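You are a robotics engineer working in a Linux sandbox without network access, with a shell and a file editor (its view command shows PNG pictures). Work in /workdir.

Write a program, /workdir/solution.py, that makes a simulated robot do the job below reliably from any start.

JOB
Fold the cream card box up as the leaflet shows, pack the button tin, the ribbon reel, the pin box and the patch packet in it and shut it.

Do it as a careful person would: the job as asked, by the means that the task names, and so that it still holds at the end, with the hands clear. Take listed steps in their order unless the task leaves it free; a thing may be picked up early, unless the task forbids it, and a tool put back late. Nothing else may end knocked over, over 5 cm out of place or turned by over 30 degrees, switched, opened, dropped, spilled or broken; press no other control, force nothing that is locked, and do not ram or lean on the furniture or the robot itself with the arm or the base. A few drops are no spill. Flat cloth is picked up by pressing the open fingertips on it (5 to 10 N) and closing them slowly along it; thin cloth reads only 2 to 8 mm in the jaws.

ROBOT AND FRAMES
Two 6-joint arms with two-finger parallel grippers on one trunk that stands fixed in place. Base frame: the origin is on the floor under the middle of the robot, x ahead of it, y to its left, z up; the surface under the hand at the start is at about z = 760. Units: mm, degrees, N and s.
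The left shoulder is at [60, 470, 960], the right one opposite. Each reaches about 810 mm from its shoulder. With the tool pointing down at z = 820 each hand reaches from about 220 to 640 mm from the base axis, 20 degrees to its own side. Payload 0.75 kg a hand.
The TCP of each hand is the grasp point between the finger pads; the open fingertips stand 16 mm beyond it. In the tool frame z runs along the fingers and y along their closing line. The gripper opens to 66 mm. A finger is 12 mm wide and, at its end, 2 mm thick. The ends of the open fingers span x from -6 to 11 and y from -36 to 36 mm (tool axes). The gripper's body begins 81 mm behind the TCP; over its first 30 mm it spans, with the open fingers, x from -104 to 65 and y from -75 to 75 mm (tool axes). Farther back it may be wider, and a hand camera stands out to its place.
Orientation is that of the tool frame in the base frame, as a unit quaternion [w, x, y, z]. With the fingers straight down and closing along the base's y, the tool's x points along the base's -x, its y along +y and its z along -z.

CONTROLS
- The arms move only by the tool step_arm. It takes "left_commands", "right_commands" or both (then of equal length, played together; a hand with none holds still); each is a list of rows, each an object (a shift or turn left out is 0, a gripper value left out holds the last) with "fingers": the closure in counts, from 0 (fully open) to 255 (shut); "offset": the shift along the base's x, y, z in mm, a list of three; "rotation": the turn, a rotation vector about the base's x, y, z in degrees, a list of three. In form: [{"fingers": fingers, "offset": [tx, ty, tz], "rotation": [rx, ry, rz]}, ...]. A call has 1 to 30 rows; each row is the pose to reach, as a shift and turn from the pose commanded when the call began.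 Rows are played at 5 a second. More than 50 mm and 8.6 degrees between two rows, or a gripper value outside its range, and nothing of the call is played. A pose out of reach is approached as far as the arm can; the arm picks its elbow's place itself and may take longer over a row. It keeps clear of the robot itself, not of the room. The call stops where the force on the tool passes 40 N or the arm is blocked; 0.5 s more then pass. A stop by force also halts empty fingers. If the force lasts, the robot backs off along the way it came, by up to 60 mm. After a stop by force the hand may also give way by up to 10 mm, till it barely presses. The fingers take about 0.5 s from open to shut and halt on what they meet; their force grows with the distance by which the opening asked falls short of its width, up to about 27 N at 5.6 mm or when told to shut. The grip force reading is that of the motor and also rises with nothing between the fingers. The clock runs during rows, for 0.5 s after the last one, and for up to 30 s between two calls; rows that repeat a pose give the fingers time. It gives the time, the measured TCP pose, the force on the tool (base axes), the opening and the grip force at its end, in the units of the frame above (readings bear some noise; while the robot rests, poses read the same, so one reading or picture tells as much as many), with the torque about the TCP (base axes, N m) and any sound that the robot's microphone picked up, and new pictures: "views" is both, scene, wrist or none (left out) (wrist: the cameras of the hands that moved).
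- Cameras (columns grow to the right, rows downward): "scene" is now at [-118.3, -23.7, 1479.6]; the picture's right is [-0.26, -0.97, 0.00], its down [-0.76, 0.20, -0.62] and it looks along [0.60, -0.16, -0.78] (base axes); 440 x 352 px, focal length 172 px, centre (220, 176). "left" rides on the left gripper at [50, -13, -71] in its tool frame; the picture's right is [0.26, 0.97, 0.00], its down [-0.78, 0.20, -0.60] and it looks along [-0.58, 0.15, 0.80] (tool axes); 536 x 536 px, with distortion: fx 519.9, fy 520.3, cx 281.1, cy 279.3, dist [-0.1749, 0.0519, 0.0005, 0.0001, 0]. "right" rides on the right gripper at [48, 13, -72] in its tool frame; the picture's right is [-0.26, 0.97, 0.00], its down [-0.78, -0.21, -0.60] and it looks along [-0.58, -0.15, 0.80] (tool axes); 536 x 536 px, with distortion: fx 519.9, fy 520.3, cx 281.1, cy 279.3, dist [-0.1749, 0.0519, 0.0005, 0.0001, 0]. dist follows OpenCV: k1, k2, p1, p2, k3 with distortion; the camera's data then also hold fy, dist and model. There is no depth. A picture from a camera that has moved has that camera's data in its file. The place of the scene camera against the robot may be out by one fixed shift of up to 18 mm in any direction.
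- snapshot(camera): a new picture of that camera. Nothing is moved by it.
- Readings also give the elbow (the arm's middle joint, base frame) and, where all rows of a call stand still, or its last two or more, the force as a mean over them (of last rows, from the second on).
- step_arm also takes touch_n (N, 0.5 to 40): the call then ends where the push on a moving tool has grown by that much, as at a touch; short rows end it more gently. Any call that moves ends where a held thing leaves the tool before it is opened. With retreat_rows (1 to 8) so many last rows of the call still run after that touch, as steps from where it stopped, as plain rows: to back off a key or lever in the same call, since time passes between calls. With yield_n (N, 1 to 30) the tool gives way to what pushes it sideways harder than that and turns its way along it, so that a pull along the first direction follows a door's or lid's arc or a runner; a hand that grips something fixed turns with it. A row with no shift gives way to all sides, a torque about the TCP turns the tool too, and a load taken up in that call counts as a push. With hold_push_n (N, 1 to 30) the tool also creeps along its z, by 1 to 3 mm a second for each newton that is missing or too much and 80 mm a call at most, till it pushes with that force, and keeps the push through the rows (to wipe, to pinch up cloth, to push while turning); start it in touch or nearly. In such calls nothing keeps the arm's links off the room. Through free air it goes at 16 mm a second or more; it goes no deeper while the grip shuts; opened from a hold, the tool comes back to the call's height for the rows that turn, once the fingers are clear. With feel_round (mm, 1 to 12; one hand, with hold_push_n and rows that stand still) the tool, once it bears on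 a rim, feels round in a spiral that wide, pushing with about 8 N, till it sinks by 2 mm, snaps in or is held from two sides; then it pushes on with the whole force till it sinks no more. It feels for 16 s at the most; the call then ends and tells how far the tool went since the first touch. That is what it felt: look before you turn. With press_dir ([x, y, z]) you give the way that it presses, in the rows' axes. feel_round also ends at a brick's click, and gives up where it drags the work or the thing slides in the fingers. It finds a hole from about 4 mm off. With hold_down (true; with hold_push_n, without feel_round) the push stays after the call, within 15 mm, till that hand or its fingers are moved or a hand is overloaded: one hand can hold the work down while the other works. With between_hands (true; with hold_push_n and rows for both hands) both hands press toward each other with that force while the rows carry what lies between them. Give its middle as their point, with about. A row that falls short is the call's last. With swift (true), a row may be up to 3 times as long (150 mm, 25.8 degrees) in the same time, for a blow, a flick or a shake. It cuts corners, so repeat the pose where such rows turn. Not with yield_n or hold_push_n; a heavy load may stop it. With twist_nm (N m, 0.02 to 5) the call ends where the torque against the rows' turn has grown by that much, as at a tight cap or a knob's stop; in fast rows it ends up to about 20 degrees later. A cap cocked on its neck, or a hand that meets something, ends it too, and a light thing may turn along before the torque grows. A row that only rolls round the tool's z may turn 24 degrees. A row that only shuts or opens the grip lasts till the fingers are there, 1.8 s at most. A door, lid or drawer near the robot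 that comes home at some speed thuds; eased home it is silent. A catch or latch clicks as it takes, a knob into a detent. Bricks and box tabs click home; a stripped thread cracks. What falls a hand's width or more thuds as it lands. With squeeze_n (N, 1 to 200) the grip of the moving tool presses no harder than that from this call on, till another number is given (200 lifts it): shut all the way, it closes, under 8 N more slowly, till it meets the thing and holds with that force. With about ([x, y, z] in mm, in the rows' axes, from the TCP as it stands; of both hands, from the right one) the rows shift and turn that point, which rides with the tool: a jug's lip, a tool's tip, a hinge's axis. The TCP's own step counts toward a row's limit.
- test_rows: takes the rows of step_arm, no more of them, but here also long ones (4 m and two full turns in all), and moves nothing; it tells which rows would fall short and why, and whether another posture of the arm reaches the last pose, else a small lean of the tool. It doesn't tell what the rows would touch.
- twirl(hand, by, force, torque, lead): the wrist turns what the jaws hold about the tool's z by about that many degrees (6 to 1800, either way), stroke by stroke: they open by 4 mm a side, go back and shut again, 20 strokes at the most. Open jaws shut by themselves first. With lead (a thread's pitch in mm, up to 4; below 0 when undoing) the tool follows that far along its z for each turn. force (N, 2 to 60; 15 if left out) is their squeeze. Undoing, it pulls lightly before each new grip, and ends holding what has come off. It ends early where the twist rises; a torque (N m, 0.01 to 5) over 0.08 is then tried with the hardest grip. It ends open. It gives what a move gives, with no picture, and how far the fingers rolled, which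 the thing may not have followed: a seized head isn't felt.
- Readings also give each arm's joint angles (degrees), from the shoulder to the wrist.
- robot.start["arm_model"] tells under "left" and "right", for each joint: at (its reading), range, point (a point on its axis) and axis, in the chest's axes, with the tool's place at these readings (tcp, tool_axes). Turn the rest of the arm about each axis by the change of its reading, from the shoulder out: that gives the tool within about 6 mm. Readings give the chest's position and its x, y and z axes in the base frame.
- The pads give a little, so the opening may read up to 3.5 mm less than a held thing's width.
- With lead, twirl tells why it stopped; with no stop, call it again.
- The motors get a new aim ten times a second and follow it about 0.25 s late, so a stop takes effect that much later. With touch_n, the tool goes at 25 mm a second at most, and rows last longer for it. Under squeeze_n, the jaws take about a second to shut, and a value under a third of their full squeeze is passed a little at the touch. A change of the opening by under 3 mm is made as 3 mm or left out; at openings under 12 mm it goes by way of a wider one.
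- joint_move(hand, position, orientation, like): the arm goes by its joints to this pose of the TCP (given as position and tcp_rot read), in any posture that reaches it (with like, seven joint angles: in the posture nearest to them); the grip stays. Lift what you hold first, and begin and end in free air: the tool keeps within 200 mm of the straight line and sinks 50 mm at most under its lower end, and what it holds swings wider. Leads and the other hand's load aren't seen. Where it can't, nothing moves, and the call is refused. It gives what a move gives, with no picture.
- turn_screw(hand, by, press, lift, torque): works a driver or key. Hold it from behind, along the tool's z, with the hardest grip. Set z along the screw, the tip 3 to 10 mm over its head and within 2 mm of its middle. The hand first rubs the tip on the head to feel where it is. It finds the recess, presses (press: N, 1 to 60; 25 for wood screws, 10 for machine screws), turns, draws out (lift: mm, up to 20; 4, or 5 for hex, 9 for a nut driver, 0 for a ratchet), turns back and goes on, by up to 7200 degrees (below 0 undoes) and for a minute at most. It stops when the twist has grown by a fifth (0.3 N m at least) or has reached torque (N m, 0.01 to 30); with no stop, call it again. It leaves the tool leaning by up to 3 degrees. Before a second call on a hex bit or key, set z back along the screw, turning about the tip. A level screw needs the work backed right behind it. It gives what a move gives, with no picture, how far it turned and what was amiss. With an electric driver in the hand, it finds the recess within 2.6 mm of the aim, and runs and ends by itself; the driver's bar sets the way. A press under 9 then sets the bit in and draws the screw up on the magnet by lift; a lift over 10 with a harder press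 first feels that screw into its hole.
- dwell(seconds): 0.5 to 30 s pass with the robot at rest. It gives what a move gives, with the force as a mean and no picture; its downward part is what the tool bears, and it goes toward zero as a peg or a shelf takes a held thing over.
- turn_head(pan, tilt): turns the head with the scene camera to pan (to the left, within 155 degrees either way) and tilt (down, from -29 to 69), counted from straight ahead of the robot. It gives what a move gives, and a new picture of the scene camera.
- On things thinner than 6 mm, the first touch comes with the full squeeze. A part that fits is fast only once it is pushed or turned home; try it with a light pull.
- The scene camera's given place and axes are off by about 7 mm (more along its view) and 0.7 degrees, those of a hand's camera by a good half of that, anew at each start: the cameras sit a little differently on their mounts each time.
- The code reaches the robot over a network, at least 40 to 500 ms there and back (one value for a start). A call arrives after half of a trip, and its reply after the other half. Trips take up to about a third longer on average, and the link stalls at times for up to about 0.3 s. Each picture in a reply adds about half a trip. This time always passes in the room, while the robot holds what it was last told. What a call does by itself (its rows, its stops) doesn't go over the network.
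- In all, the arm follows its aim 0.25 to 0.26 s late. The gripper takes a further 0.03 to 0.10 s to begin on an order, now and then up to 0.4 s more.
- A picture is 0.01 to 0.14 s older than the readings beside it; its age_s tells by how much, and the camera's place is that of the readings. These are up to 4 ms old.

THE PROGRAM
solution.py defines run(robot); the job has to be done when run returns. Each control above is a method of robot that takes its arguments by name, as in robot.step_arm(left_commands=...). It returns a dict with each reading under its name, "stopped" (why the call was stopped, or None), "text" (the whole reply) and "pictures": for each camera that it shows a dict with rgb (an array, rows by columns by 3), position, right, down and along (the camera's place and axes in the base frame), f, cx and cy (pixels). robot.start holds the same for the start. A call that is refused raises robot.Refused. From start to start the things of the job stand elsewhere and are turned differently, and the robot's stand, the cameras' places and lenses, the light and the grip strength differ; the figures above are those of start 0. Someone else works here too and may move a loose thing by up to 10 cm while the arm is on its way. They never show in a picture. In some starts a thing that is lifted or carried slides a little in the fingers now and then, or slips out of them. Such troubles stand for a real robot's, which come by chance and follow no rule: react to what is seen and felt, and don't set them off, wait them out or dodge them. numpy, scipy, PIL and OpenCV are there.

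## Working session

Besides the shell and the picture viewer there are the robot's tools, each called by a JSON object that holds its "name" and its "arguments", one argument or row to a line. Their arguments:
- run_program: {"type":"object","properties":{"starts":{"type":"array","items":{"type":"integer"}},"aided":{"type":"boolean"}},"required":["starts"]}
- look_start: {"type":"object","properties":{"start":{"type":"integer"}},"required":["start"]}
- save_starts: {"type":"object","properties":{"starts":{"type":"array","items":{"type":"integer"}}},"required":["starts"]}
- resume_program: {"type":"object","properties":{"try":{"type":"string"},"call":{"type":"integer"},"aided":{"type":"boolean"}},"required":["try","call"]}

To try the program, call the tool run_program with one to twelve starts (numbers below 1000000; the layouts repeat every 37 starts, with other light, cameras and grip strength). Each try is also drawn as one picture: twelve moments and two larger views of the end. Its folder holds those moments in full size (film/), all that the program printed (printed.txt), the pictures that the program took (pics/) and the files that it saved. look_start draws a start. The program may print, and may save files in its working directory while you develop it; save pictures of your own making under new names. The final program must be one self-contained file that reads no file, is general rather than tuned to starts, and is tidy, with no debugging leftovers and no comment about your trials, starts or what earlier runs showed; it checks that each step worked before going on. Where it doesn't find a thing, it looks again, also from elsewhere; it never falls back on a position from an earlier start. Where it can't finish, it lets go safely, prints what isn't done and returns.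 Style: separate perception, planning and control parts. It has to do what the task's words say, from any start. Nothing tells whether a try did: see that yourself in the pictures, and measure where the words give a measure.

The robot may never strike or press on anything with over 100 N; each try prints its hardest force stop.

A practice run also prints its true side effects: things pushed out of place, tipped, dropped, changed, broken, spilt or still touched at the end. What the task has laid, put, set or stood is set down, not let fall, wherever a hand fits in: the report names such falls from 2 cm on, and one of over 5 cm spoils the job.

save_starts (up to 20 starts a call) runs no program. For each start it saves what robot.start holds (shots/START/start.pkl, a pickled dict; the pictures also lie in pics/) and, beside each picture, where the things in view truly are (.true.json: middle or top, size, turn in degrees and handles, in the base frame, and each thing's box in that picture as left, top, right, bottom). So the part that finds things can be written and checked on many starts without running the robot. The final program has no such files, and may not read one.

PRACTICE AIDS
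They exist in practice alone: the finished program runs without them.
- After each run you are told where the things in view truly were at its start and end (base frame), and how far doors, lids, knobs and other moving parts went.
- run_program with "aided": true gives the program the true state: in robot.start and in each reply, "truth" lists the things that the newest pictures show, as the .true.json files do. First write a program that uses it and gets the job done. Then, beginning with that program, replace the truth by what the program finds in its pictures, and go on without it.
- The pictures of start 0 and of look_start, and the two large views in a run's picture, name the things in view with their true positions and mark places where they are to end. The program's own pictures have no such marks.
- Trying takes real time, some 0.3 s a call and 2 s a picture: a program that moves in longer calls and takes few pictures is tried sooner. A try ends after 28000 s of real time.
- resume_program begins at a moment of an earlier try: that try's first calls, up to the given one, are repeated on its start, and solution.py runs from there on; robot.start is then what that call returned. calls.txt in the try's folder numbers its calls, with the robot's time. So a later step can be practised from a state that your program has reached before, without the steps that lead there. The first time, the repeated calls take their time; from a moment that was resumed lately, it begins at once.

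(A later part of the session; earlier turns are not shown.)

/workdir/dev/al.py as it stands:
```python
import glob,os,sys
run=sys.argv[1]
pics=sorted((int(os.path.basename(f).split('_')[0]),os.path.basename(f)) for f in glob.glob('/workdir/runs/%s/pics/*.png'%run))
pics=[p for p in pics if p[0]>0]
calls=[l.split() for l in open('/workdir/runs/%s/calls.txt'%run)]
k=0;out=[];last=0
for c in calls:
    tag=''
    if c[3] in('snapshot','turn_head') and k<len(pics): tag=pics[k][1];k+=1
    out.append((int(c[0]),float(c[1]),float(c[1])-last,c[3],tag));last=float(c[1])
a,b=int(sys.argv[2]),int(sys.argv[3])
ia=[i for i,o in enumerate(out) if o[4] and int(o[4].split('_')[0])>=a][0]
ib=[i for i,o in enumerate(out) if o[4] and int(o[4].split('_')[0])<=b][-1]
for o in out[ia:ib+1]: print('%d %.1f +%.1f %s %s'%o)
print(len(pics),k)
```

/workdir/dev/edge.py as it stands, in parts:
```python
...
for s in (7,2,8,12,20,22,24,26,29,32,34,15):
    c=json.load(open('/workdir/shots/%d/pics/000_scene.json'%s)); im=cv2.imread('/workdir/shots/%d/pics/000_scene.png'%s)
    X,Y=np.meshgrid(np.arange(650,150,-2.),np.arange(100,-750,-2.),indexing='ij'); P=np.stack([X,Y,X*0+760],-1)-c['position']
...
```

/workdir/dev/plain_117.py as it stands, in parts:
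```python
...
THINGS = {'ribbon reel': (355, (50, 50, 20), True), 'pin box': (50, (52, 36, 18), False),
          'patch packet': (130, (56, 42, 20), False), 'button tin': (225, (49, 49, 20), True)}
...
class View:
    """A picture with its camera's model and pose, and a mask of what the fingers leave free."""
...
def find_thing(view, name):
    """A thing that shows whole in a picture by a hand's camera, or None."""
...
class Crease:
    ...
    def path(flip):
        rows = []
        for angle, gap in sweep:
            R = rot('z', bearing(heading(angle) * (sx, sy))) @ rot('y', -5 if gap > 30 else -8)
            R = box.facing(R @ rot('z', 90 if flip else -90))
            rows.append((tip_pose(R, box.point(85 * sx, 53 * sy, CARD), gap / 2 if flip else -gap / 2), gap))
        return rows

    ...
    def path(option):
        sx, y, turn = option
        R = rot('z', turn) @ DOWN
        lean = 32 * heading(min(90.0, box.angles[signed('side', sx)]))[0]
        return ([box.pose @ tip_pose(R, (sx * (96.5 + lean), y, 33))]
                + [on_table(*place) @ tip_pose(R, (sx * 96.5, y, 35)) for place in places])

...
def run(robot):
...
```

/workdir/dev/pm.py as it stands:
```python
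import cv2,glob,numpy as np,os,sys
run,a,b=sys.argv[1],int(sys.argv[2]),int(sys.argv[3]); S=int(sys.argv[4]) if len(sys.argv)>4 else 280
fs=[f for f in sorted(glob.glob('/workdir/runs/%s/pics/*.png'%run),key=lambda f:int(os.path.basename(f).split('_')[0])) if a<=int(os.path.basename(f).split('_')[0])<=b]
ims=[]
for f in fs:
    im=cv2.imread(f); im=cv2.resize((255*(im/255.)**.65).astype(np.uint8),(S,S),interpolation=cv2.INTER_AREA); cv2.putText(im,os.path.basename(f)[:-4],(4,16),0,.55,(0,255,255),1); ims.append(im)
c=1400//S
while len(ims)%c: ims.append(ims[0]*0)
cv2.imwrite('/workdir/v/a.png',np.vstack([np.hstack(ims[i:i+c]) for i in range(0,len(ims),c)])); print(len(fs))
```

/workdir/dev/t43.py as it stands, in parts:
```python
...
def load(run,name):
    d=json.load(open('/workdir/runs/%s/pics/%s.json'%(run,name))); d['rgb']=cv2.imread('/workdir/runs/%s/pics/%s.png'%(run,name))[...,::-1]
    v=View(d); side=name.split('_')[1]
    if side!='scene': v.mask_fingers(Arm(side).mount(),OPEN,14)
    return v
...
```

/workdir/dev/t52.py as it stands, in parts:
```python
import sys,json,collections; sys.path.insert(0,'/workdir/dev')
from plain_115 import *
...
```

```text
truly, parts that move: cream card box front wall turns from 90 (shut) to 0 (open) degrees: -0 at the start, -0.1 to 95.2 on the way, 89.5 at the end; cream card box wall top turns from 90 (shut) to 0 (open) degrees: -0 at the start, -0.1 to 80.4 on the way, 79.9 at the end; cream card box inner wall turns from 90 (shut) to 0 (open) degrees: 0 at the start, 0 to 155.1 on the way, 99.1 at the end; cream card box right front ear turns from 90 (shut) to 0 (open) degrees: 0 at the start, -41.2 to 148.1 on the way, 89.6 at the end; cream card box right side turns from 90 (shut) to 0 (open) degrees: 0 at the start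, 0 to 151.4 on the way, 90.3 at the end; cream card box left front ear turns from 90 (shut) to 0 (open) degrees: -0 at the start, -23.8 to 142.4 on the way, 89.6 at the end; cream card box left side turns from 90 (shut) to 0 (open) degrees: -0 at the start, -0 to 145.2 on the way, 90.6 at the end; cream card box back wall turns from 90 (shut) to 0 (open) degrees: -0 at the start, -2.8 to 90.5 on the way, 87.5 at the end

start 78: the program ran to its end; ended at 2643 s after 1477 calls; force stops 0; side effects: none; picture: runs/117_start78/film.png
truly, at the start (base frame, mm): cream card box middle [403.0, -257.0, 761.0], turned -171.0 degrees; button tin middle [338.0, 101.0, 774.0], turned 79.0 degrees; cream card box inside top [403.0, -259.0, 763.0], turned -171.0 degrees; ribbon reel middle [439.0, 169.0, 774.0], turned 79.0 degrees; pin box middle [355.0, 185.0, 773.0], turned 79.0 degrees; patch packet middle [423.0, 84.0, 774.0], turned 79.0 degrees; cream card box right side middle [282.0, -277.0, 761.0], turned to 0.0 degrees (shut 90.0, open 0.0); cream card box front wall middle [384.0, -141.0, 761.0], turned to -0.0 degrees (shut 90.0, open 0.0); cream card box right front ear middle [263.0, -161.0, 761.0], turned to 0.0 degrees (shut 90.0, open 0.0); cream card box wall top middle [379.0, -113.0, 761.0], turned to 0.0 degrees (shut 90.0, open 0.0); cream card box inner wall middle [374.0, -85.0, 761.0], turned to 0.0 degrees (shut 90.0, open 0.0); cream card box back wall middle [422.0, -373.0, 761.0], turned to 0.0 degrees (shut 90.0, open 0.0); wooden tray middle [389.0, 135.0, 766.0], turned 79.0 degrees; cream card box right back ear middle [301.0, -392.0, 761.0], turned to 0.0 degrees (shut 90.0, open 0.0); cream card box left side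 middle [523.0, -237.0, 761.0], turned to 0.0 degrees (shut 90.0, open 0.0); cream card box left front ear middle [504.0, -121.0, 761.0], turned to -0.0 degrees (shut 90.0, open 0.0)
truly, at the end (base frame, mm): cream card box middle [384.0, -202.0, 761.0], turned 173.0 degrees; pin box middle [354.0, -167.0, 772.0], turned -7.0 degrees; blue shorts middle [369.0, 441.0, 791.0], its own corners (two of the hem, then the upper outer ends) [[320.0, 457.0, 761.0], [362.0, 341.0, 761.0], [403.0, 390.0, 761.0], [400.0, 435.0, 761.0]], the middle of its top edge [462.0, 471.0, 765.0], 26% lying open; cream card box back wall middle [373.0, -294.0, 787.0], turned to 87.5 degrees (shut 90.0, open 0.0); wooden tray middle [389.0, 135.0, 766.0], turned 79.0 degrees; cream card box right back ear middle [306.0, -282.0, 787.0], turned to 89.5 degrees (shut 90.0, open 0.0); red t-shirt middle [586.0, 450.0, 792.0], its own corners (two of the hem, then the upper outer ends) [[507.0, 446.0, 761.0], [579.0, 454.0, 761.0], [635.0, 352.0, 761.0], [531.0, 527.0, 761.0]], the middle of its top edge [670.0, 428.0, 765.0], 20% lying open; cream card box lid middle [383.0, -209.0, 813.0], turned to 92.0 degrees (shut 90.0, open 0.0); cream card box right lid wing middle [295.0, -195.0, 793.0], turned to 99.0 degrees (shut 90.0, open 0.0); cream card box left lid wing middle [472.0, -216.0, 793.0], turned to 98.4 degrees (shut 90.0, open 0.0); cream card box right side middle [288.0, -191.0, 787.0], turned to 89.9 degrees (shut 90.0, open 0.0); cream card box left side middle [479.0, -213.0, 787.0], turned to 90.8 degrees (shut 90.0, open 0.0); wrist strap middle [576.0, -730.0, 762.0]
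truly, parts that move: cream card box right side turns from 90 (shut) to 0 (open) degrees: 0 at the start, 0 to 146.6 on the way, 89.9 at the end; cream card box front wall turns from 90 (shut) to 0 (open) degrees: -0 at the start, -0.1 to 90.5 on the way, 89.5 at the end; cream card box right front ear turns from 90 (shut) to 0 (open) degrees: 0 at the start, -22.8 to 148.5 on the way, 89.6 at the end; cream card box wall top turns from 90 (shut) to 0 (open) degrees: 0 at the start, -0.1 to 82.4 on the way, 80.7 at the end; cream card box inner wall turns from 90 (shut) to 0 (open) degrees: 0 at the start, 0 to 155 on the way, 98.4 at the end; cream card box back wall turns from 90 (shut) to 0 (open) degrees: 0 at the start, -1.8 to 90.5 on the way, 87.5 at the end; cream card box right back ear turns from 90 (shut) to 0 (open) degrees: 0 at the start, -23 to 169.5 on the way, 89.5 at the end; cream card box left side turns from 90 (shut) to 0 (open) degrees: 0 at the start, 0 to 142.2 on the way, 90.8 at the end
Starting a step again: they do not all stay in the box.

start 79: the program ran to its end; ended at 2321 s after 1290 calls; force stops 2, the hardest at 40 N; side effects: none; picture: runs/117_start79/film.png
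truly, at the start (base frame, mm): cream card box middle [445.0, -250.0, 761.0], turned 180.0 degrees; button tin middle [423.0, 169.0, 774.0], turned -93.0 degrees; cream card box inside top [445.0, -252.0, 763.0], turned 180.0 degrees; ribbon reel middle [333.0, 87.0, 774.0], turned -93.0 degrees; pin box middle [419.0, 83.0, 773.0], turned -93.0 degrees; patch packet middle [337.0, 173.0, 774.0], turned -93.0 degrees; cream card box right front ear middle [323.0, -133.0, 761.0], turned to -0.0 degrees (shut 90.0, open 0.0); cream card box right side middle [323.0, -250.0, 761.0], turned to 0.0 degrees (shut 90.0, open 0.0); cream card box front wall middle [445.0, -133.0, 761.0], turned to -0.0 degrees (shut 90.0, open 0.0); cream card box wall top middle [445.0, -104.0, 761.0], turned to 0.0 degrees (shut 90.0, open 0.0); cream card box inner wall middle [445.0, -76.0, 761.0], turned to 0.0 degrees (shut 90.0, open 0.0); wooden tray middle [378.0, 128.0, 766.0], turned -93.0 degrees; cream card box right back ear middle [323.0, -367.0, 761.0], turned to 0.0 degrees (shut 90.0, open 0.0); cream card box back wall middle [445.0, -368.0, 761.0], turned to -0.0 degrees (shut 90.0, open 0.0); cream card box left front ear middle [567.0, -133.0, 761.0], turned to -0.0 degrees (shut 90.0, open 0.0); cream card box left side middle [567.0, -250.0, 761.0], turned to -0.0 degrees (shut 90.0, open 0.0)
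truly, at the end (base frame, mm): cream card box middle [393.0, -206.0, 761.0], turned 175.0 degrees; blue shorts middle [369.0, 441.0, 791.0], its own corners (two of the hem, then the upper outer ends) [[320.0, 457.0, 761.0], [362.0, 341.0, 761.0], [403.0, 390.0, 761.0], [400.0, 435.0, 761.0]], the middle of its top edge [462.0, 471.0, 765.0], 26% lying open; cream card box back wall middle [384.0, -298.0, 787.0], turned to 87.5 degrees (shut 90.0, open 0.0); wooden tray middle [378.0, 129.0, 766.0], turned -93.0 degrees; red t-shirt middle [586.0, 450.0, 792.0], its own corners (two of the hem, then the upper outer ends) [[507.0, 446.0, 761.0], [579.0, 454.0, 761.0], [635.0, 352.0, 761.0], [531.0, 527.0, 761.0]], the middle of its top edge [670.0, 428.0, 765.0], 20% lying open; cream card box lid middle [392.0, -213.0, 813.0], turned to 92.1 degrees (shut 90.0, open 0.0); wrist strap middle [576.0, -730.0, 762.0]; cream card box left lid wing middle [481.0, -218.0, 793.0], turned to 99.2 degrees (shut 90.0, open 0.0); cream card box right side middle [297.0, -197.0, 787.0], turned to 89.8 degrees (shut 90.0, open 0.0); cream card box left side middle [489.0, -215.0, 787.0], turned to 89.3 degrees (shut 90.0, open 0.0)
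truly, parts that move: cream card box right front ear turns from 90 (shut) to 0 (open) degrees: -0 at the start, -21.7 to 148.6 on the way, 89.6 at the end; cream card box right side turns from 90 (shut) to 0 (open) degrees: 0 at the start, 0 to 146 on the way, 89.8 at the end; cream card box front wall turns from 90 (shut) to 0 (open) degrees: -0 at the start, -0.1 to 92.5 on the way, 89.5 at the end; cream card box wall top turns from 90 (shut) to 0 (open) degrees: 0 at the start, -0.3 to 81.6 on the way, 79.9 at the end; cream card box inner wall turns from 90 (shut) to 0 (open) degrees: 0 at the start, 0 to 155 on the way, 99.1 at the end; cream card box right back ear turns from 90 (shut) to 0 (open) degrees: 0 at the start, -21.9 to 166.2 on the way, 89.5 at the end; cream card box back wall turns from 90 (shut) to 0 (open) degrees: -0 at the start, -1.8 to 90.5 on the way, 87.5 at the end; cream card box left front ear turns from 90 (shut) to 0 (open) degrees: -0 at the start, -59.5 to 144.2 on the way, 89.6 at the end

start 80: the program ran to its end; ended at 2286 s after 1206 calls; force stops 2, the hardest at 40 N; side effects: none; picture: runs/117_start80/film.png
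truly, at the start (base frame, mm): cream card box middle [479.0, -407.0, 761.0], turned 168.0 degrees; button tin middle [399.0, 30.0, 774.0], turned 48.0 degrees; cream card box inside top [478.0, -408.0, 763.0], turned 168.0 degrees; ribbon reel middle [521.0, 37.0, 774.0], turned 48.0 degrees; pin box middle [457.0, 94.0, 773.0], turned 48.0 degrees; patch packet middle [463.0, -27.0, 774.0], turned 48.0 degrees; wooden tray middle [460.0, 33.0, 766.0], turned 48.0 degrees; cream card box right front ear middle [384.0, -266.0, 761.0], turned to -0.0 degrees (shut 90.0, open 0.0); cream card box right side middle [359.0, -381.0, 761.0], turned to 0.0 degrees (shut 90.0, open 0.0); cream card box front wall middle [503.0, -292.0, 761.0], turned to -0.0 degrees (shut 90.0, open 0.0); cream card box wall top middle [509.0, -264.0, 761.0], turned to -0.0 degrees (shut 90.0, open 0.0); cream card box inner wall middle [515.0, -236.0, 761.0], turned to 0.0 degrees (shut 90.0, open 0.0); blue shorts middle [419.0, 291.0, 791.0], its own corners (two of the hem, then the upper outer ends) [[370.0, 307.0, 761.0], [412.0, 191.0, 761.0], [453.0, 240.0, 761.0], [450.0, 285.0, 761.0]], the middle of its top edge [512.0, 321.0, 765.0], 26% lying open; cream card box right back ear middle [335.0, -496.0, 761.0], turned to 0.0 degrees (shut 90.0, open 0.0); cream card box back wall middle [454.0, -521.0, 761.0], turned to -0.0 degrees (shut 90.0, open 0.0); cream card box left front ear middle [623.0, -317.0, 761.0], turned to -0.0 degrees (shut 90.0, open 0.0)
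truly, at the end (base frame, mm): cream card box middle [412.0, -215.0, 761.0], turned 173.0 degrees; blue shorts middle [419.0, 291.0, 791.0], its own corners (two of the hem, then the upper outer ends) [[370.0, 307.0, 761.0], [412.0, 191.0, 761.0], [453.0, 240.0, 761.0], [450.0, 285.0, 761.0]], the middle of its top edge [512.0, 321.0, 765.0], 26% lying open; cream card box back wall middle [400.0, -308.0, 787.0], turned to 87.6 degrees (shut 90.0, open 0.0); red t-shirt middle [636.0, 300.0, 792.0], its own corners (two of the hem, then the upper outer ends) [[557.0, 296.0, 761.0], [629.0, 304.0, 761.0], [685.0, 202.0, 761.0], [581.0, 377.0, 761.0]], the middle of its top edge [720.0, 278.0, 765.0], 20% lying open; cream card box lid middle [411.0, -223.0, 813.0], turned to 92.4 degrees (shut 90.0, open 0.0); cream card box right side middle [316.0, -204.0, 787.0], turned to 90.5 degrees (shut 90.0, open 0.0); wooden tray middle [459.0, 38.0, 766.0], turned 48.0 degrees; cream card box left lid wing middle [499.0, -230.0, 793.0], turned to 99.2 degrees (shut 90.0, open 0.0); cream card box left side middle [507.0, -227.0, 787.0], turned to 90.0 degrees (shut 90.0, open 0.0)
truly, parts that move: cream card box right front ear turns from 90 (shut) to 0 (open) degrees: -0 at the start, -64.2 to 149.3 on the way, 89.6 at the end; cream card box right side turns from 90 (shut) to 0 (open) degrees: 0 at the start, 0 to 159.1 on the way, 90.5 at the end; cream card box front wall turns from 90 (shut) to 0 (open) degrees: -0 at the start, -0.1 to 91.9 on the way, 89.5 at the end; cream card box wall top turns from 90 (shut) to 0 (open) degrees: -0 at the start, -0.1 to 82.9 on the way, 81.2 at the end; cream card box inner wall turns from 90 (shut) to 0 (open) degrees: 0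 at the start, 0 to 154.8 on the way, 97.9 at the end; cream card box right back ear turns from 90 (shut) to 0 (open) degrees: 0 at the start, -64.2 to 169.2 on the way, 89.5 at the end; cream card box back wall turns from 90 (shut) to 0 (open) degrees: -0 at the start, -0.3 to 90.5 on the way, 87.6 at the end; cream card box left front ear turns from 90 (shut) to 0 (open) degrees: -0 at the start, -25.4 to 141.6 on the way, 89.6 at the end

start 82: the program ran to its end; ended at 2200 s after 1210 calls; force stops 0; side effects: none; picture: runs/117_start82/film.png
truly, at the start (base frame, mm): cream card box middle [501.0, -303.0, 761.0], turned -178.0 degrees; button tin middle [438.0, 31.0, 774.0], turned 116.0 degrees; cream card box inside top [501.0, -305.0, 763.0], turned -178.0 degrees; ribbon reel middle [478.0, 145.0, 774.0], turned 116.0 degrees; pin box middle [401.0, 108.0, 773.0], turned 116.0 degrees; patch packet middle [515.0, 68.0, 774.0], turned 116.0 degrees; wooden tray middle [458.0, 88.0, 766.0], turned 116.0 degrees; cream card box right front ear middle [375.0, -190.0, 761.0], turned to -0.0 degrees (shut 90.0, open 0.0); cream card box right side middle [379.0, -308.0, 761.0], turned to 0.0 degrees (shut 90.0, open 0.0); cream card box front wall middle [497.0, -186.0, 761.0], turned to -0.0 degrees (shut 90.0, open 0.0); cream card box wall top middle [496.0, -157.0, 761.0], turned to 0.0 degrees (shut 90.0, open 0.0); cream card box inner wall middle [495.0, -129.0, 761.0], turned to 0.0 degrees (shut 90.0, open 0.0); cream card box right back ear middle [384.0, -424.0, 761.0], turned to 0.0 degrees (shut 90.0, open 0.0); blue shorts middle [419.0, 391.0, 791.0], its own corners (two of the hem, then the upper outer ends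) [[370.0, 407.0, 761.0], [412.0, 291.0, 761.0], [453.0, 340.0, 761.0], [450.0, 385.0, 761.0]], the middle of its top edge [512.0, 421.0, 765.0], 26% lying open; cream card box left front ear middle [619.0, -181.0, 761.0], turned to -0.0 degrees (shut 90.0, open 0.0); cream card box back wall middle [506.0, -420.0, 761.0], turned to -0.0 degrees (shut 90.0, open 0.0)
truly, at the end (base frame, mm): cream card box middle [407.0, -197.0, 761.0], turned 178.0 degrees; blue shorts middle [419.0, 391.0, 791.0], its own corners (two of the hem, then the upper outer ends) [[370.0, 407.0, 761.0], [412.0, 291.0, 761.0], [453.0, 340.0, 761.0], [450.0, 385.0, 761.0]], the middle of its top edge [512.0, 421.0, 765.0], 26% lying open; cream card box back wall middle [404.0, -289.0, 787.0], turned to 87.5 degrees (shut 90.0, open 0.0); cream card box lid middle [407.0, -204.0, 813.0], turned to 92.1 degrees (shut 90.0, open 0.0); wooden tray middle [458.0, 88.0, 766.0], turned 116.0 degrees; cream card box right lid wing middle [318.0, -197.0, 793.0], turned to 98.2 degrees (shut 90.0, open 0.0); red t-shirt middle [636.0, 400.0, 792.0], its own corners (two of the hem, then the upper outer ends) [[557.0, 396.0, 761.0], [629.0, 404.0, 761.0], [685.0, 302.0, 761.0], [581.0, 477.0, 761.0]], the middle of its top edge [720.0, 378.0, 765.0], 20% lying open; cream card box right side middle [311.0, -193.0, 787.0], turned to 90.5 degrees (shut 90.0, open 0.0); cream card box left lid wing middle [496.0, -203.0, 793.0], turned to 99.1 degrees (shut 90.0, open 0.0); cream card box left side middle [504.0, -200.0, 787.0], turned to 89.2 degrees (shut 90.0, open 0.0)
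truly, parts that move: cream card box right front ear turns from 90 (shut) to 0 (open) degrees: -0 at the start, -45.7 to 147.6 on the way, 89.6 at the end; cream card box right side turns from 90 (shut) to 0 (open) degrees: 0 at the start, 0 to 152.3 on the way, 90.5 at the end; cream card box front wall turns from 90 (shut) to 0 (open) degrees: -0 at the start, -0.4 to 96.1 on the way, 89.5 at the end; cream card box wall top turns from 90 (shut) to 0 (open) degrees: 0 at the start, -0.1 to 81.6 on the way, 80.4 at the end; cream card box inner wall turns from 90 (shut) to 0 (open) degrees: 0 at the start, 0 to 150.3 on the way, 98.7 at the end; cream card box right back ear turns from 90 (shut) to 0 (open) degrees: 0 at the start, -46 to 165.1 on the way, 89.5 at the end; cream card box left front ear turns from 90 (shut) to 0 (open) degrees: -0 at the start, -21.9 to 139.8 on the way, 89.6 at the end; cream card box back wall turns from 90 (shut) to 0 (open) degrees: -0 at the start, -1.6 to 90.5 on the way, 87.5 at the end

start 83: the program ran to its end; ended at 2302 s after 1231 calls; force stops 2, the hardest at 40 N; side effects: none; picture: runs/117_start83/film.png
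truly, at the start (base frame, mm): cream card box middle [495.0, -400.0, 761.0], turned 180.0 degrees; button tin middle [394.0, -34.0, 774.0], turned 101.0 degrees; cream card box inside top [495.0, -402.0, 763.0], turned 180.0 degrees; ribbon reel middle [462.0, 67.0, 774.0], turned 101.0 degrees; pin box middle [378.0, 50.0, 773.0], turned 101.0 degrees; patch packet middle [479.0, -18.0, 774.0], turned 101.0 degrees; cream card box right front ear middle [373.0, -283.0, 761.0], turned to -0.0 degrees (shut 90.0, open 0.0); cream card box right side middle [373.0, -400.0, 761.0], turned to 0.0 degrees (shut 90.0, open 0.0); cream card box front wall middle [495.0, -283.0, 761.0], turned to -0.0 degrees (shut 90.0, open 0.0); cream card box wall top middle [495.0, -254.0, 761.0], turned to 0.0 degrees (shut 90.0, open 0.0); cream card box inner wall middle [495.0, -226.0, 761.0], turned to 0.0 degrees (shut 90.0, open 0.0); wooden tray middle [428.0, 16.0, 766.0], turned 101.0 degrees; cream card box right back ear middle [373.0, -517.0, 761.0], turned to 0.0 degrees (shut 90.0, open 0.0); cream card box left front ear middle [617.0, -283.0, 761.0], turned to -0.0 degrees (shut 90.0, open 0.0); cream card box back wall middle [495.0, -518.0, 761.0], turned to -0.0 degrees (shut 90.0, open 0.0); cream card box left side middle [617.0, -400.0, 761.0], turned to -0.0 degrees (shut 90.0, open 0.0)
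truly, at the end (base frame, mm): cream card box middle [418.0, -205.0, 761.0], turned 176.0 degrees; blue shorts middle [419.0, 291.0, 791.0], its own corners (two of the hem, then the upper outer ends) [[370.0, 307.0, 761.0], [412.0, 191.0, 761.0], [453.0, 240.0, 761.0], [450.0, 285.0, 761.0]], the middle of its top edge [512.0, 321.0, 765.0], 26% lying open; cream card box back wall middle [411.0, -298.0, 787.0], turned to 87.5 degrees (shut 90.0, open 0.0); red t-shirt middle [636.0, 300.0, 792.0], its own corners (two of the hem, then the upper outer ends) [[557.0, 296.0, 761.0], [629.0, 304.0, 761.0], [685.0, 202.0, 761.0], [581.0, 377.0, 761.0]], the middle of its top edge [720.0, 278.0, 765.0], 20% lying open; cream card box lid middle [417.0, -212.0, 813.0], turned to 92.2 degrees (shut 90.0, open 0.0); cream card box right side middle [322.0, -198.0, 787.0], turned to 90.2 degrees (shut 90.0, open 0.0); wooden tray middle [428.0, 16.0, 766.0], turned 101.0 degrees; cream card box left lid wing middle [506.0, -216.0, 793.0], turned to 98.5 degrees (shut 90.0, open 0.0); cream card box left side middle [514.0, -213.0, 787.0], turned to 89.3 degrees (shut 90.0, open 0.0)
truly, parts that move: cream card box right front ear turns from 90 (shut) to 0 (open) degrees: -0 at the start, -24.8 to 150.9 on the way, 89.6 at the end; cream card box right side turns from 90 (shut) to 0 (open) degrees: 0 at the start, 0 to 147.5 on the way, 90.2 at the end; cream card box front wall turns from 90 (shut) to 0 (open) degrees: -0 at the start, -0.1 to 92.8 on the way, 89.5 at the end; cream card box wall top turns from 90 (shut) to 0 (open) degrees: 0 at the start, -0.8 to 84.6 on the way, 82.8 at the end; cream card box inner wall turns from 90 (shut) to 0 (open) degrees: 0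 at the start, 0 to 154.6 on the way, 96.3 at the end; cream card box right back ear turns from 90 (shut) to 0 (open) degrees: 0 at the start, -25 to 164 on the way, 89.5 at the end; cream card box left front ear turns from 90 (shut) to 0 (open) degrees: -0 at the start, -6.2 to 142.9 on the way, 89.6 at the end; cream card box back wall turns from 90 (shut) to 0 (open) degrees: -0 at the start, -0.9 to 90.5 on the way, 87.5 at the end

start 84: the program ran to its end; ended at 2364 s after 1255 calls; force stops 0; side effects: none; picture: runs/117_start84/film.png
truly, at the start (base frame, mm): cream card box middle [394.0, -154.0, 761.0], turned 169.0 degrees; button tin middle [445.0, 169.0, 774.0], turned -175.0 degrees; cream card box inside top [394.0, -155.0, 763.0], turned 169.0 degrees; ribbon reel middle [353.0, 248.0, 774.0], turned -175.0 degrees; pin box middle [359.0, 163.0, 773.0], turned -175.0 degrees; patch packet middle [438.0, 255.0, 774.0], turned -175.0 degrees; cream card box right side middle [274.0, -131.0, 761.0], turned to 0.0 degrees (shut 90.0, open 0.0); cream card box right front ear middle [297.0, -15.0, 761.0], turned to -0.0 degrees (shut 90.0, open 0.0); cream card box front wall middle [416.0, -38.0, 761.0], turned to -0.0 degrees (shut 90.0, open 0.0); cream card box wall top middle [422.0, -10.0, 761.0], turned to -0.0 degrees (shut 90.0, open 0.0); cream card box inner wall middle [427.0, 18.0, 761.0], turned to -0.0 degrees (shut 90.0, open 0.0); cream card box right back ear middle [253.0, -245.0, 761.0], turned to 0.0 degrees (shut 90.0, open 0.0); cream card box back wall middle [372.0, -269.0, 761.0], turned to -0.0 degrees (shut 90.0, open 0.0); wooden tray middle [399.0, 209.0, 766.0], turned -175.0 degrees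; cream card box left side middle [514.0, -177.0, 761.0], turned to 0.0 degrees (shut 90.0, open 0.0); cream card box left front ear middle [536.0, -61.0, 761.0], turned to -0.0 degrees (shut 90.0, open 0.0)
truly, at the end (base frame, mm): cream card box middle [381.0, -202.0, 761.0], turned 176.0 degrees; wooden tray middle [399.0, 209.0, 766.0], turned -175.0 degrees; blue shorts middle [369.0, 541.0, 791.0], its own corners (two of the hem, then the upper outer ends) [[320.0, 557.0, 761.0], [362.0, 441.0, 761.0], [403.0, 490.0, 761.0], [400.0, 535.0, 761.0]], the middle of its top edge [462.0, 571.0, 765.0], 26% lying open; cream card box back wall middle [374.0, -294.0, 787.0], turned to 87.6 degrees (shut 90.0, open 0.0); cream card box right back ear middle [307.0, -285.0, 787.0], turned to 89.4 degrees (shut 90.0, open 0.0); wrist strap middle [576.0, -630.0, 762.0]; cream card box lid middle [380.0, -209.0, 812.0], turned to 92.5 degrees (shut 90.0, open 0.0); cream card box right lid wing middle [291.0, -199.0, 793.0], turned to 96.7 degrees (shut 90.0, open 0.0); cream card box right side middle [284.0, -195.0, 787.0], turned to 89.6 degrees (shut 90.0, open 0.0); cream card box left lid wing middle [469.0, -212.0, 793.0], turned to 99.2 degrees (shut 90.0, open 0.0); red t-shirt middle [586.0, 550.0, 792.0], its own corners (two of the hem, then the upper outer ends) [[507.0, 546.0, 761.0], [579.0, 554.0, 761.0], [635.0, 452.0, 761.0], [531.0, 627.0, 761.0]], the middle of its top edge [670.0, 528.0, 765.0], 20% lying open; cream card box left side middle [477.0, -209.0, 787.0], turned to 89.3 degrees (shut 90.0, open 0.0)
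truly, parts that move: cream card box right side turns from 90 (shut) to 0 (open) degrees: 0 at the start, 0 to 157 on the way, 89.6 at the end; cream card box right front ear turns from 90 (shut) to 0 (open) degrees: -0 at the start, -65.1 to 148.8 on the way, 89.6 at the end; cream card box front wall turns from 90 (shut) to 0 (open) degrees: -0 at the start, -0.2 to 94.2 on the way, 89.5 at the end; cream card box wall top turns from 90 (shut) to 0 (open) degrees: -0 at the start, -1.4 to 80.8 on the way, 79.5 at the end; cream card box inner wall turns from 90 (shut) to 0 (open) degrees: -0 at the start, -0 to 149.1 on the way, 99.5 at the end; cream card box right back ear turns from 90 (shut) to 0 (open) degrees: 0 at the start, -65.1 to 166.7 on the way, 89.4 at the end; cream card box back wall turns from 90 (shut) to 0 (open) degrees: -0 at the start, -2 to 90.5 on the way, 87.6 at the end; cream card box left side turns from 90 (shut) to 0 (open) degrees: 0 at the start, 0 to 139.9 on the way, 89.3 at the end
```

```bash
cd /workdir; cat > dev/fin.py <<'E'
import sys,glob,os,json; sys.path.insert(0,'/workdir/dev')
from plain_117 import *
from multiprocessing import Pool
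def one(run):
    fs=sorted(glob.glob(run+'/pics/*_right.png'),key=lambda f:int(os.path.basename(f).split('_')[0]))
    pick=None
    for f in fs[::-1][:25]:
        d=json.load(open(f[:-4]+'.json')); d['rgb']=cv2.imread(f)[...,::-1]; v=View(d)
        if sum(find_thing(v,n) is not None for n in THINGS)>=3: pick=f; break
    out=[]
    for f in (pick,fs[-1]):
        im=cv2.resize((255*(cv2.imread(f)/255.)**.7).astype(np.uint8),(233,233),interpolation=cv2.INTER_AREA)
        cv2.putText(im,run.split('start')[-1]+' '+os.path.basename(f).split('_')[0],(4,16),0,.55,(0,255,255),1); out.append(im)
    return np.hstack(out)
runs=sorted(glob.glob('/workdir/runs/117_*'))
with Pool(6) as P: ims=P.map(one,runs)
cv2.imwrite('/workdir/v/fin.png',np.vstack([np.hstack(ims[i:i+3]) for i in range(0,12,3)]))
E
python3 dev/fin.py; for r in runs/117_*; do echo $r $(cat $r/printed.txt); done; ls runs/117_start78/pics | grep png | sort -n | tail -75 | tr '\n' ' '
```

```text
runs/117_start71
runs/117_start73
runs/117_start74
runs/117_start75
runs/117_start76
runs/117_start77
runs/117_start78 Starting a step again: they do not all stay in the box.
runs/117_start79
runs/117_start80
runs/117_start82
runs/117_start83
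runs/117_start84
596_right.png 606_right.png 631_right.png 654_right.png 664_right.png 685_right.png 687_right.png 715_right.png 736_right.png 757_right.png 766_right.png 783_right.png 785_right.png 813_right.png 833_right.png 852_right.png 871_right.png 880_right.png 884_left.png 895_right.png 904_right.png 906_right.png 915_right.png 931_right.png 934_left.png 938_right.png 968_right.png 970_right.png 973_left.png 975_left.png 1005_right.png 1007_right.png 1032_right.png 1034_right.png 1037_left.png 1039_left.png 1055_left.png 1057_left.png 1086_right.png 1088_right.png 1108_right.png 1110_right.png 1113_left.png 1115_left.png 1146_right.png 1149_left.png 1175_right.png 1178_left.png 1208_right.png 1211_left.png 1241_right.png 1245_left.png 1276_right.png 1280_left.png 1308_right.png 1311_left.png 1314_right.png 1318_left.png 1348_right.png 1351_left.png 1381_right.png 1384_left.png 1420_right.png 1422_right.png 1424_right.png 1451_right.png 1453_right.png 1455_right.png 1456_right.png 1459_left.png 1467_right.png 1486_left.png 1526_left.png 1534_right.png 1543_right.png 
```

View /workdir/v/fin.png

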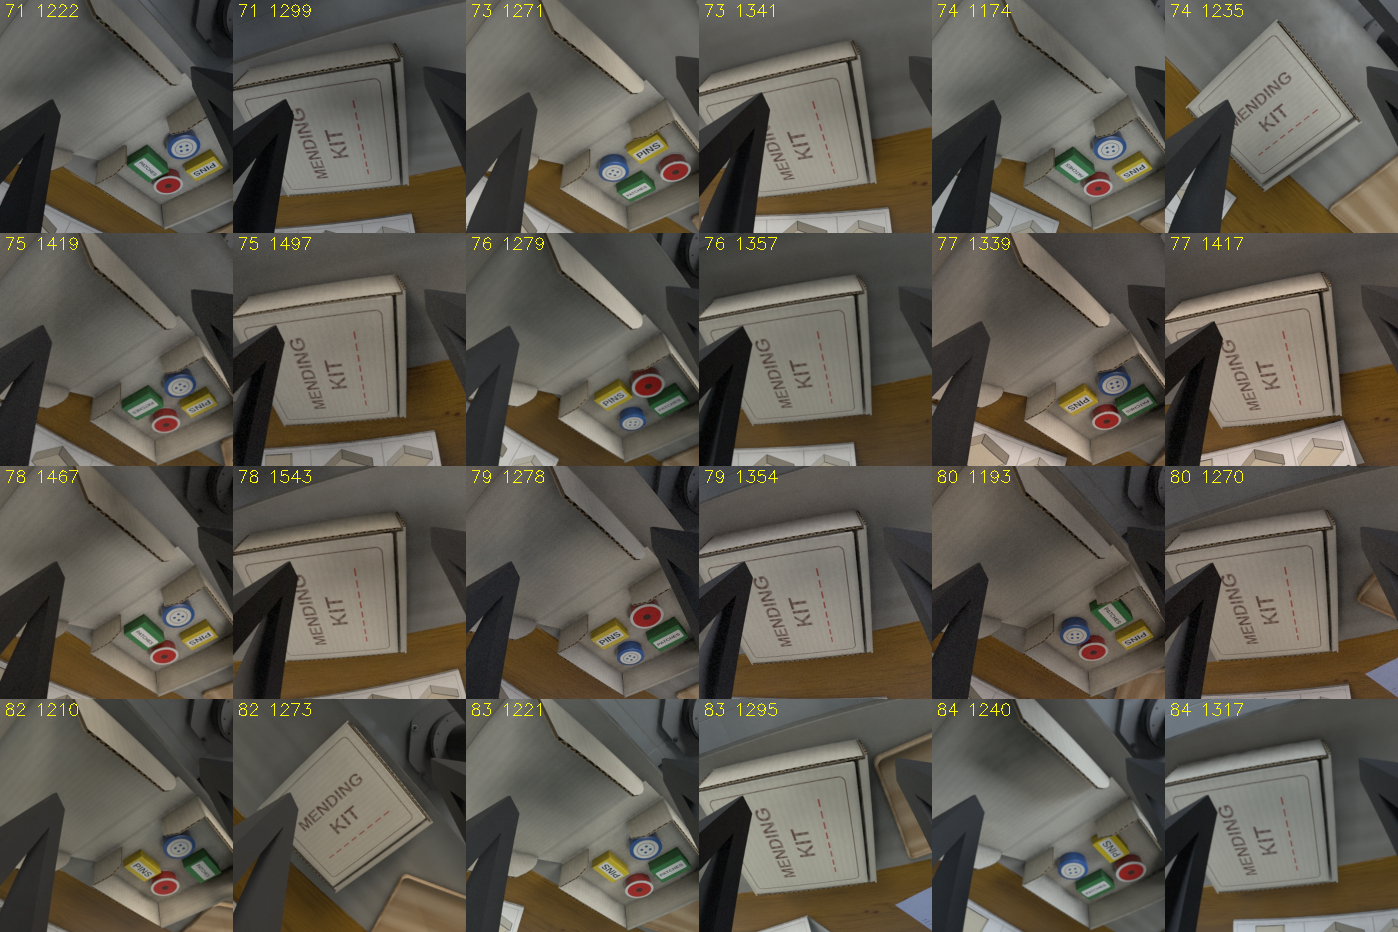

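```bash
cd /workdir; python3 dev/pm.py 117_start78 1030 1453 233; python3 dev/al.py 117_start78 1113 1178 | awk '{printf "%s%s ", $3, ($4=="step_arm"?"":"["$4" "$5"]")}'; echo; for r in runs/117_*; do echo -n "$r: "; ls $r/pics | grep png | sort -n | awk -F_ '$1>820' | sed 's/_right.png/r/;s/_left.png/L/;s/_scene.png/S/' | tr '\n' ' '; echo; done
```

```text
35
+0.0[snapshot 1113_left.png] +3.1 +0.0[snapshot 1115_left.png] +1.5 +0.7 +0.8 +1.1 +1.2 +0.8 +0.7 +1.4 +3.1 +1.0 +1.2 +1.9 +3.0 +0.8 +0.7 +1.4 +1.2 +1.1 +0.8 +0.7 +1.6 +0.9 +1.2 +1.7 +0.8 +1.5 +1.6 +3.8 +4.6 +0.1[snapshot 1146_right.png] +5.0 +4.0 +0.0[snapshot 1149_left.png] +1.5 +0.8 +0.7 +1.2 +1.2 +1.6 +2.9 +0.8 +1.2 +1.9 +2.6 +1.4 +1.1 +1.2 +0.9 +0.8 +1.6 +0.9 +2.2 +1.8 +0.9 +1.6 +1.5 +3.8 +4.7 +0.0[snapshot 1175_right.png] +5.0 +4.1 +0.1[snapshot 1178_left.png] [ ] 
runs/117_start71: 827r 829r 859r 880r 896r 905r 909L 921r 930r 932r 941r 957r 960L 962L 992r 995r 1019r 1021r 1024L 1026L 1053r 1055r 1083r 1085r 1088L 1090L 1117r 1119r 1139r 1141r 1144L 1146L 1179r 1181r 1205r 1207r 1209r 1210r 1213L 1222r 1239L 1283L 1290r 1299r 
runs/117_start73: 821r 823r 850r 867r 888r 907r 909r 918r 942r 963r 982r 1002r 1011r 1015L 1025r 1034r 1036r 1045r 1061r 1064L 1068r 1096r 1098r 1101L 1106r 1133r 1135r 1138L 1140L 1161r 1164r 1191r 1193r 1196L 1198L 1222r 1224r 1253r 1255r 1257r 1258r 1260r 1263L 1271r 1289L 1326L 1333r 1341r 
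runs/117_start74: 822r 824r 833r 857r 873r 895r 915r 924r 929L 938r 947r 956r 972r 975r 977r 1005r 1007r 1011L 1014r 1037r 1039r 1042L 1044L 1070r 1072r 1097r 1099r 1102L 1104L 1134r 1136r 1159r 1161r 1163r 1164r 1167L 1174r 1191L 1227L 1235r 
runs/117_start75: 826r 849r 877r 887r 908r 929r 949r 951r 960r 992r 1012r 1037r 1046r 1068r 1088r 1108r 1117r 1122L 1133r 1142r 1151r 1167r 1170L 1174r 1194r 1196r 1198S 1200r 1202r 1204r 1206r 1231r 1233r 1235r 1237r 1264r 1266r 1271L 1273L 1303r 1305r 1332r 1334r 1337L 1339L 1369r 1371r 1400r 1402r 1404r 1405r 1408L 1419r 1435L 1437L 1480L 1488r 1497r 
runs/117_start76: 822r 842r 862r 864r 893r 917r 939r 959r 971r 976L 985r 995r 997r 1007r 1026r 1029L 1033r 1063r 1065r 1067r 1070L 1073L 1101r 1103r 1133r 1135r 1138L 1140L 1166r 1168r 1198r 1200r 1203L 1205L 1233r 1235r 1265r 1267r 1269r 1270r 1273L 1279r 1296L 1338L 1345r 1357r 
runs/117_start77: 830r 839r 858r 860r 890r 914r 933r 944r 961r 963r 991r 1010r 1019r 1041r 1059r 1071r 1075L 1084r 1093r 1095r 1105r 1120r 1123r 1125r 1155r 1157r 1160L 1164r 1192r 1194r 1197L 1199L 1227L 1229L 1233r 1259r 1261r 1264L 1266L 1292L 1296r 1323r 1325r 1327r 1328r 1331L 1339r 1358L 1400L 1408r 1417r 
runs/117_start78: 833r 852r 871r 880r 884L 895r 904r 906r 915r 931r 934L 938r 968r 970r 973L 975L 1005r 1007r 1032r 1034r 1037L 1039L 1055L 1057L 1086r 1088r 1108r 1110r 1113L 1115L 1146r 1149L 1175r 1178L 1208r 1211L 1241r 1245L 1276r 1280L 1308r 1311L 1314r 1318L 1348r 1351L 1381r 1384L 1420r 1422r 1424r 1451r 1453r 1455r 1456r 1459L 1467r 1486L 1526L 1534r 1543r 
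runs/117_start79: 821r 848r 874r 892r 912r 922r 926L 936r 945r 947r 957r 972r 975L 979r 983L 987r 1004L 1006L 1038r 1040r 1068r 1070r 1073L 1076L 1102r 1104r 1132r 1134r 1137L 1139L 1168r 1170r 1195r 1197r 1200L 1202L 1232r 1234r 1261r 1263r 1265r 1266r 1269L 1278r 1297L 1337L 1345r 1354r 
runs/117_start80: 840r 858r 875r 896r 907r 911L 920r 929r 932r 941r 958r 961r 963r 991r 993r 995r 998r 1028r 1030r 1033L 1035L 1064r 1067r 1091r 1093r 1096r 1099L 1131r 1133r 1135r 1137r 1139r 1141r 1143r 1145r 1147r 1149r 1175r 1177r 1180r 1181r 1184L 1193r 1210L 1252L 1259r 1270r 
runs/117_start82: 822r 824r 848r 869r 892r 911r 921r 925L 932r 942r 944r 954r 968r 970r 972r 995r 997r 1000L 1002L 1031r 1033r 1062r 1064r 1067L 1070L 1099r 1101r 1130r 1132r 1135L 1137L 1167r 1169r 1194r 1196r 1198r 1199r 1202L 1210r 1228L 1265L 1273r 
runs/117_start83: 838r 849r 866r 883r 902r 904r 932r 958r 976r 987r 991L 998r 1008r 1010r 1019r 1037r 1039r 1041r 1065r 1067r 1069r 1071r 1102r 1104r 1106r 1108r 1135r 1137r 1140L 1142L 1174r 1176r 1205r 1207r 1210r 1211r 1214L 1221r 1238L 1279L 1286r 1295r 
runs/117_start84: 837r 853r 864r 882r 899r 909r 913L 924r 933r 946r 962r 965L 967L 997r 999r 1027r 1029r 1032L 1034L 1065r 1067r 1094r 1096r 1099L 1101L 1130r 1132r 1160r 1162r 1165L 1167L 1193r 1195r 1223r 1225r 1227r 1228r 1231L 1240r 1258L 1300L 1307r 1317r 
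```

View /workdir/v/a.png

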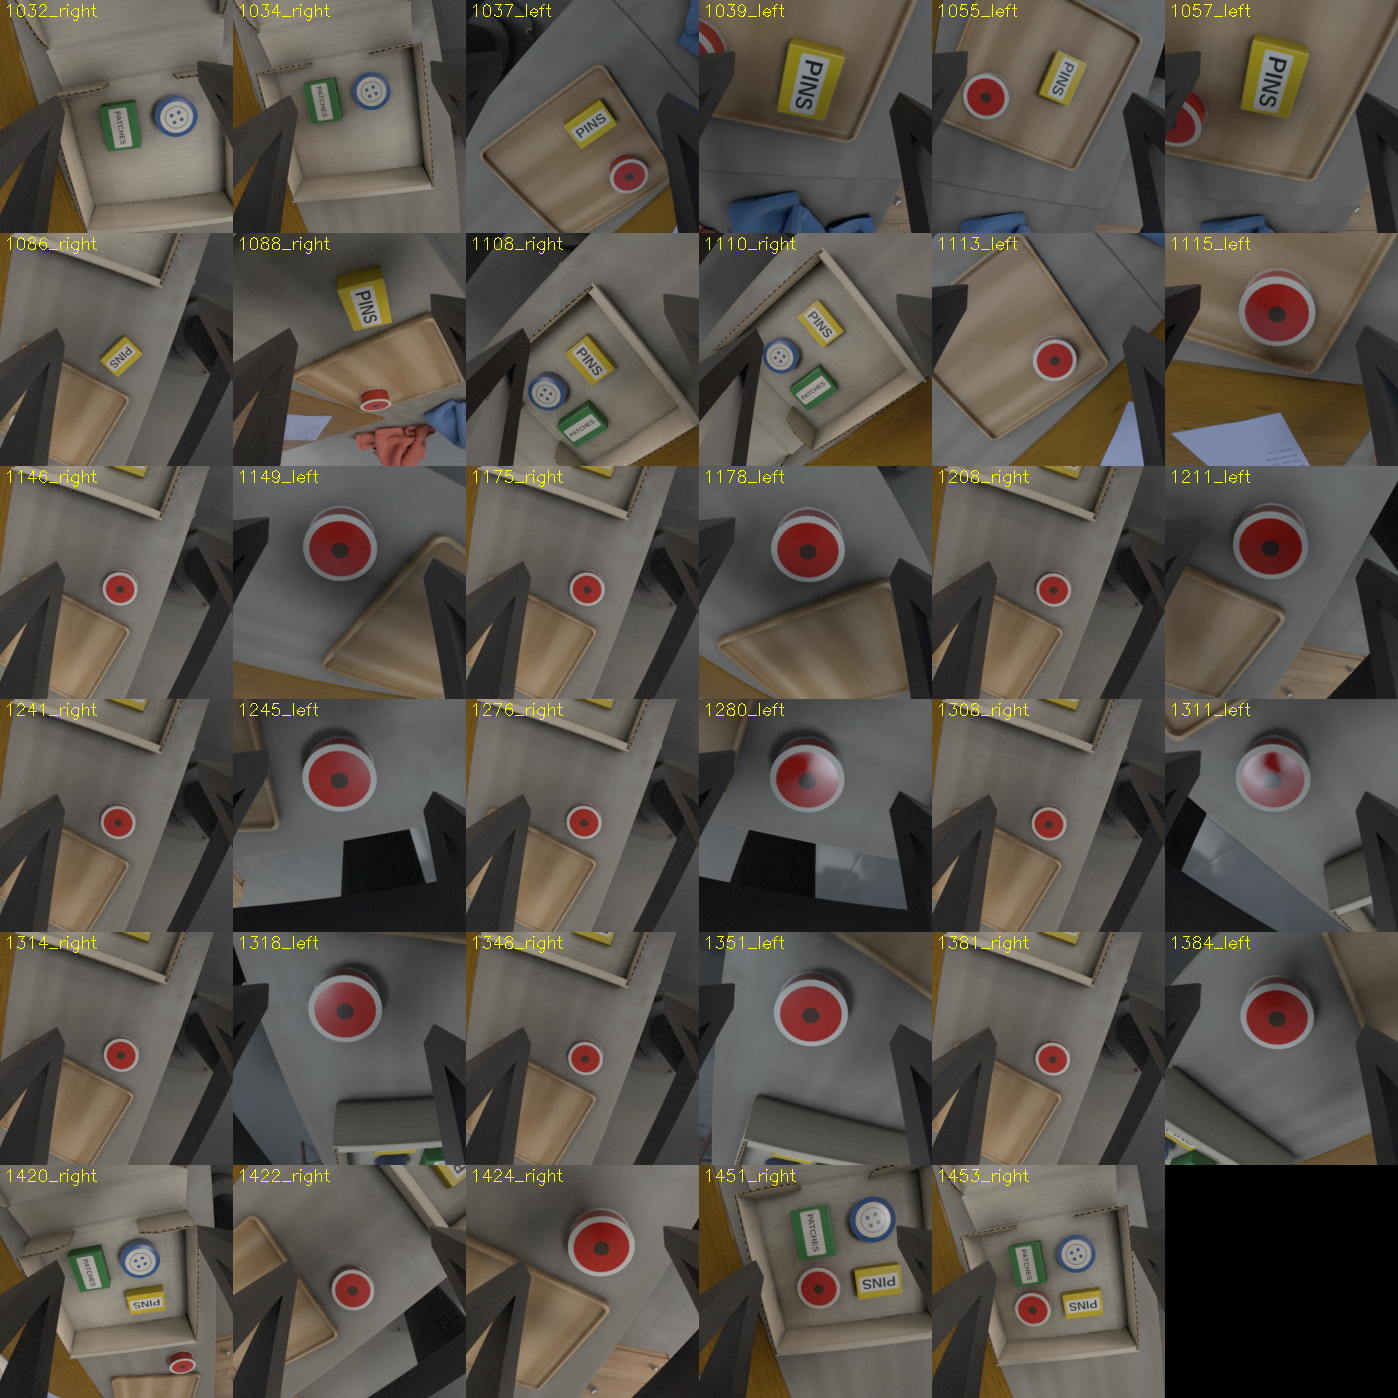

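```bash
cd /workdir; python3 dev/pm.py 117_start75 1170 1237 233; cp v/a.png v/p1.png; python3 dev/pm.py 117_start79 975 1006 233; cp v/a.png v/p2.png; python3 dev/pm.py 117_start80 1096 1177 233; cp v/a.png v/p3.png; python3 -c "
import cv2,numpy as np
cv2.imwrite('v/a.png',np.vstack([cv2.imread('v/p%d.png'%k) for k in (1,2,3)]))"; cmp solution.py dev/plain_117.py && cmp solution.py runs/117_start84/solution.py && echo same; grep -n "open(\|pickle\|truth\|imwrite\|print(" solution.py; head -20 solution.py
```

```text
13
6
14
same
1881:            print('Starting a step again: %s.' % reason)
2349:                print('The %s hand stays where it is: %s.' % (hand.side, reason))
2360:        print('Not done: %s (%s).' % ('; '.join(text for text, _ in steps), reason))
"""Folds the cream card box up, packs the four things from the tray in it and shuts it.

The file has five parts: geometry and models, perception, planning, control, and the job itself.
Poses are 4 x 4 matrices in the base frame; lengths are in mm, angles in degrees, forces in N.
"""
import itertools
import re

import cv2
import numpy as np
from scipy.optimize import least_squares
from scipy.spatial.transform import Rotation

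TABLE = 760.0


class Unfinished(Exception):
    """A step of the job could not be brought about."""
```

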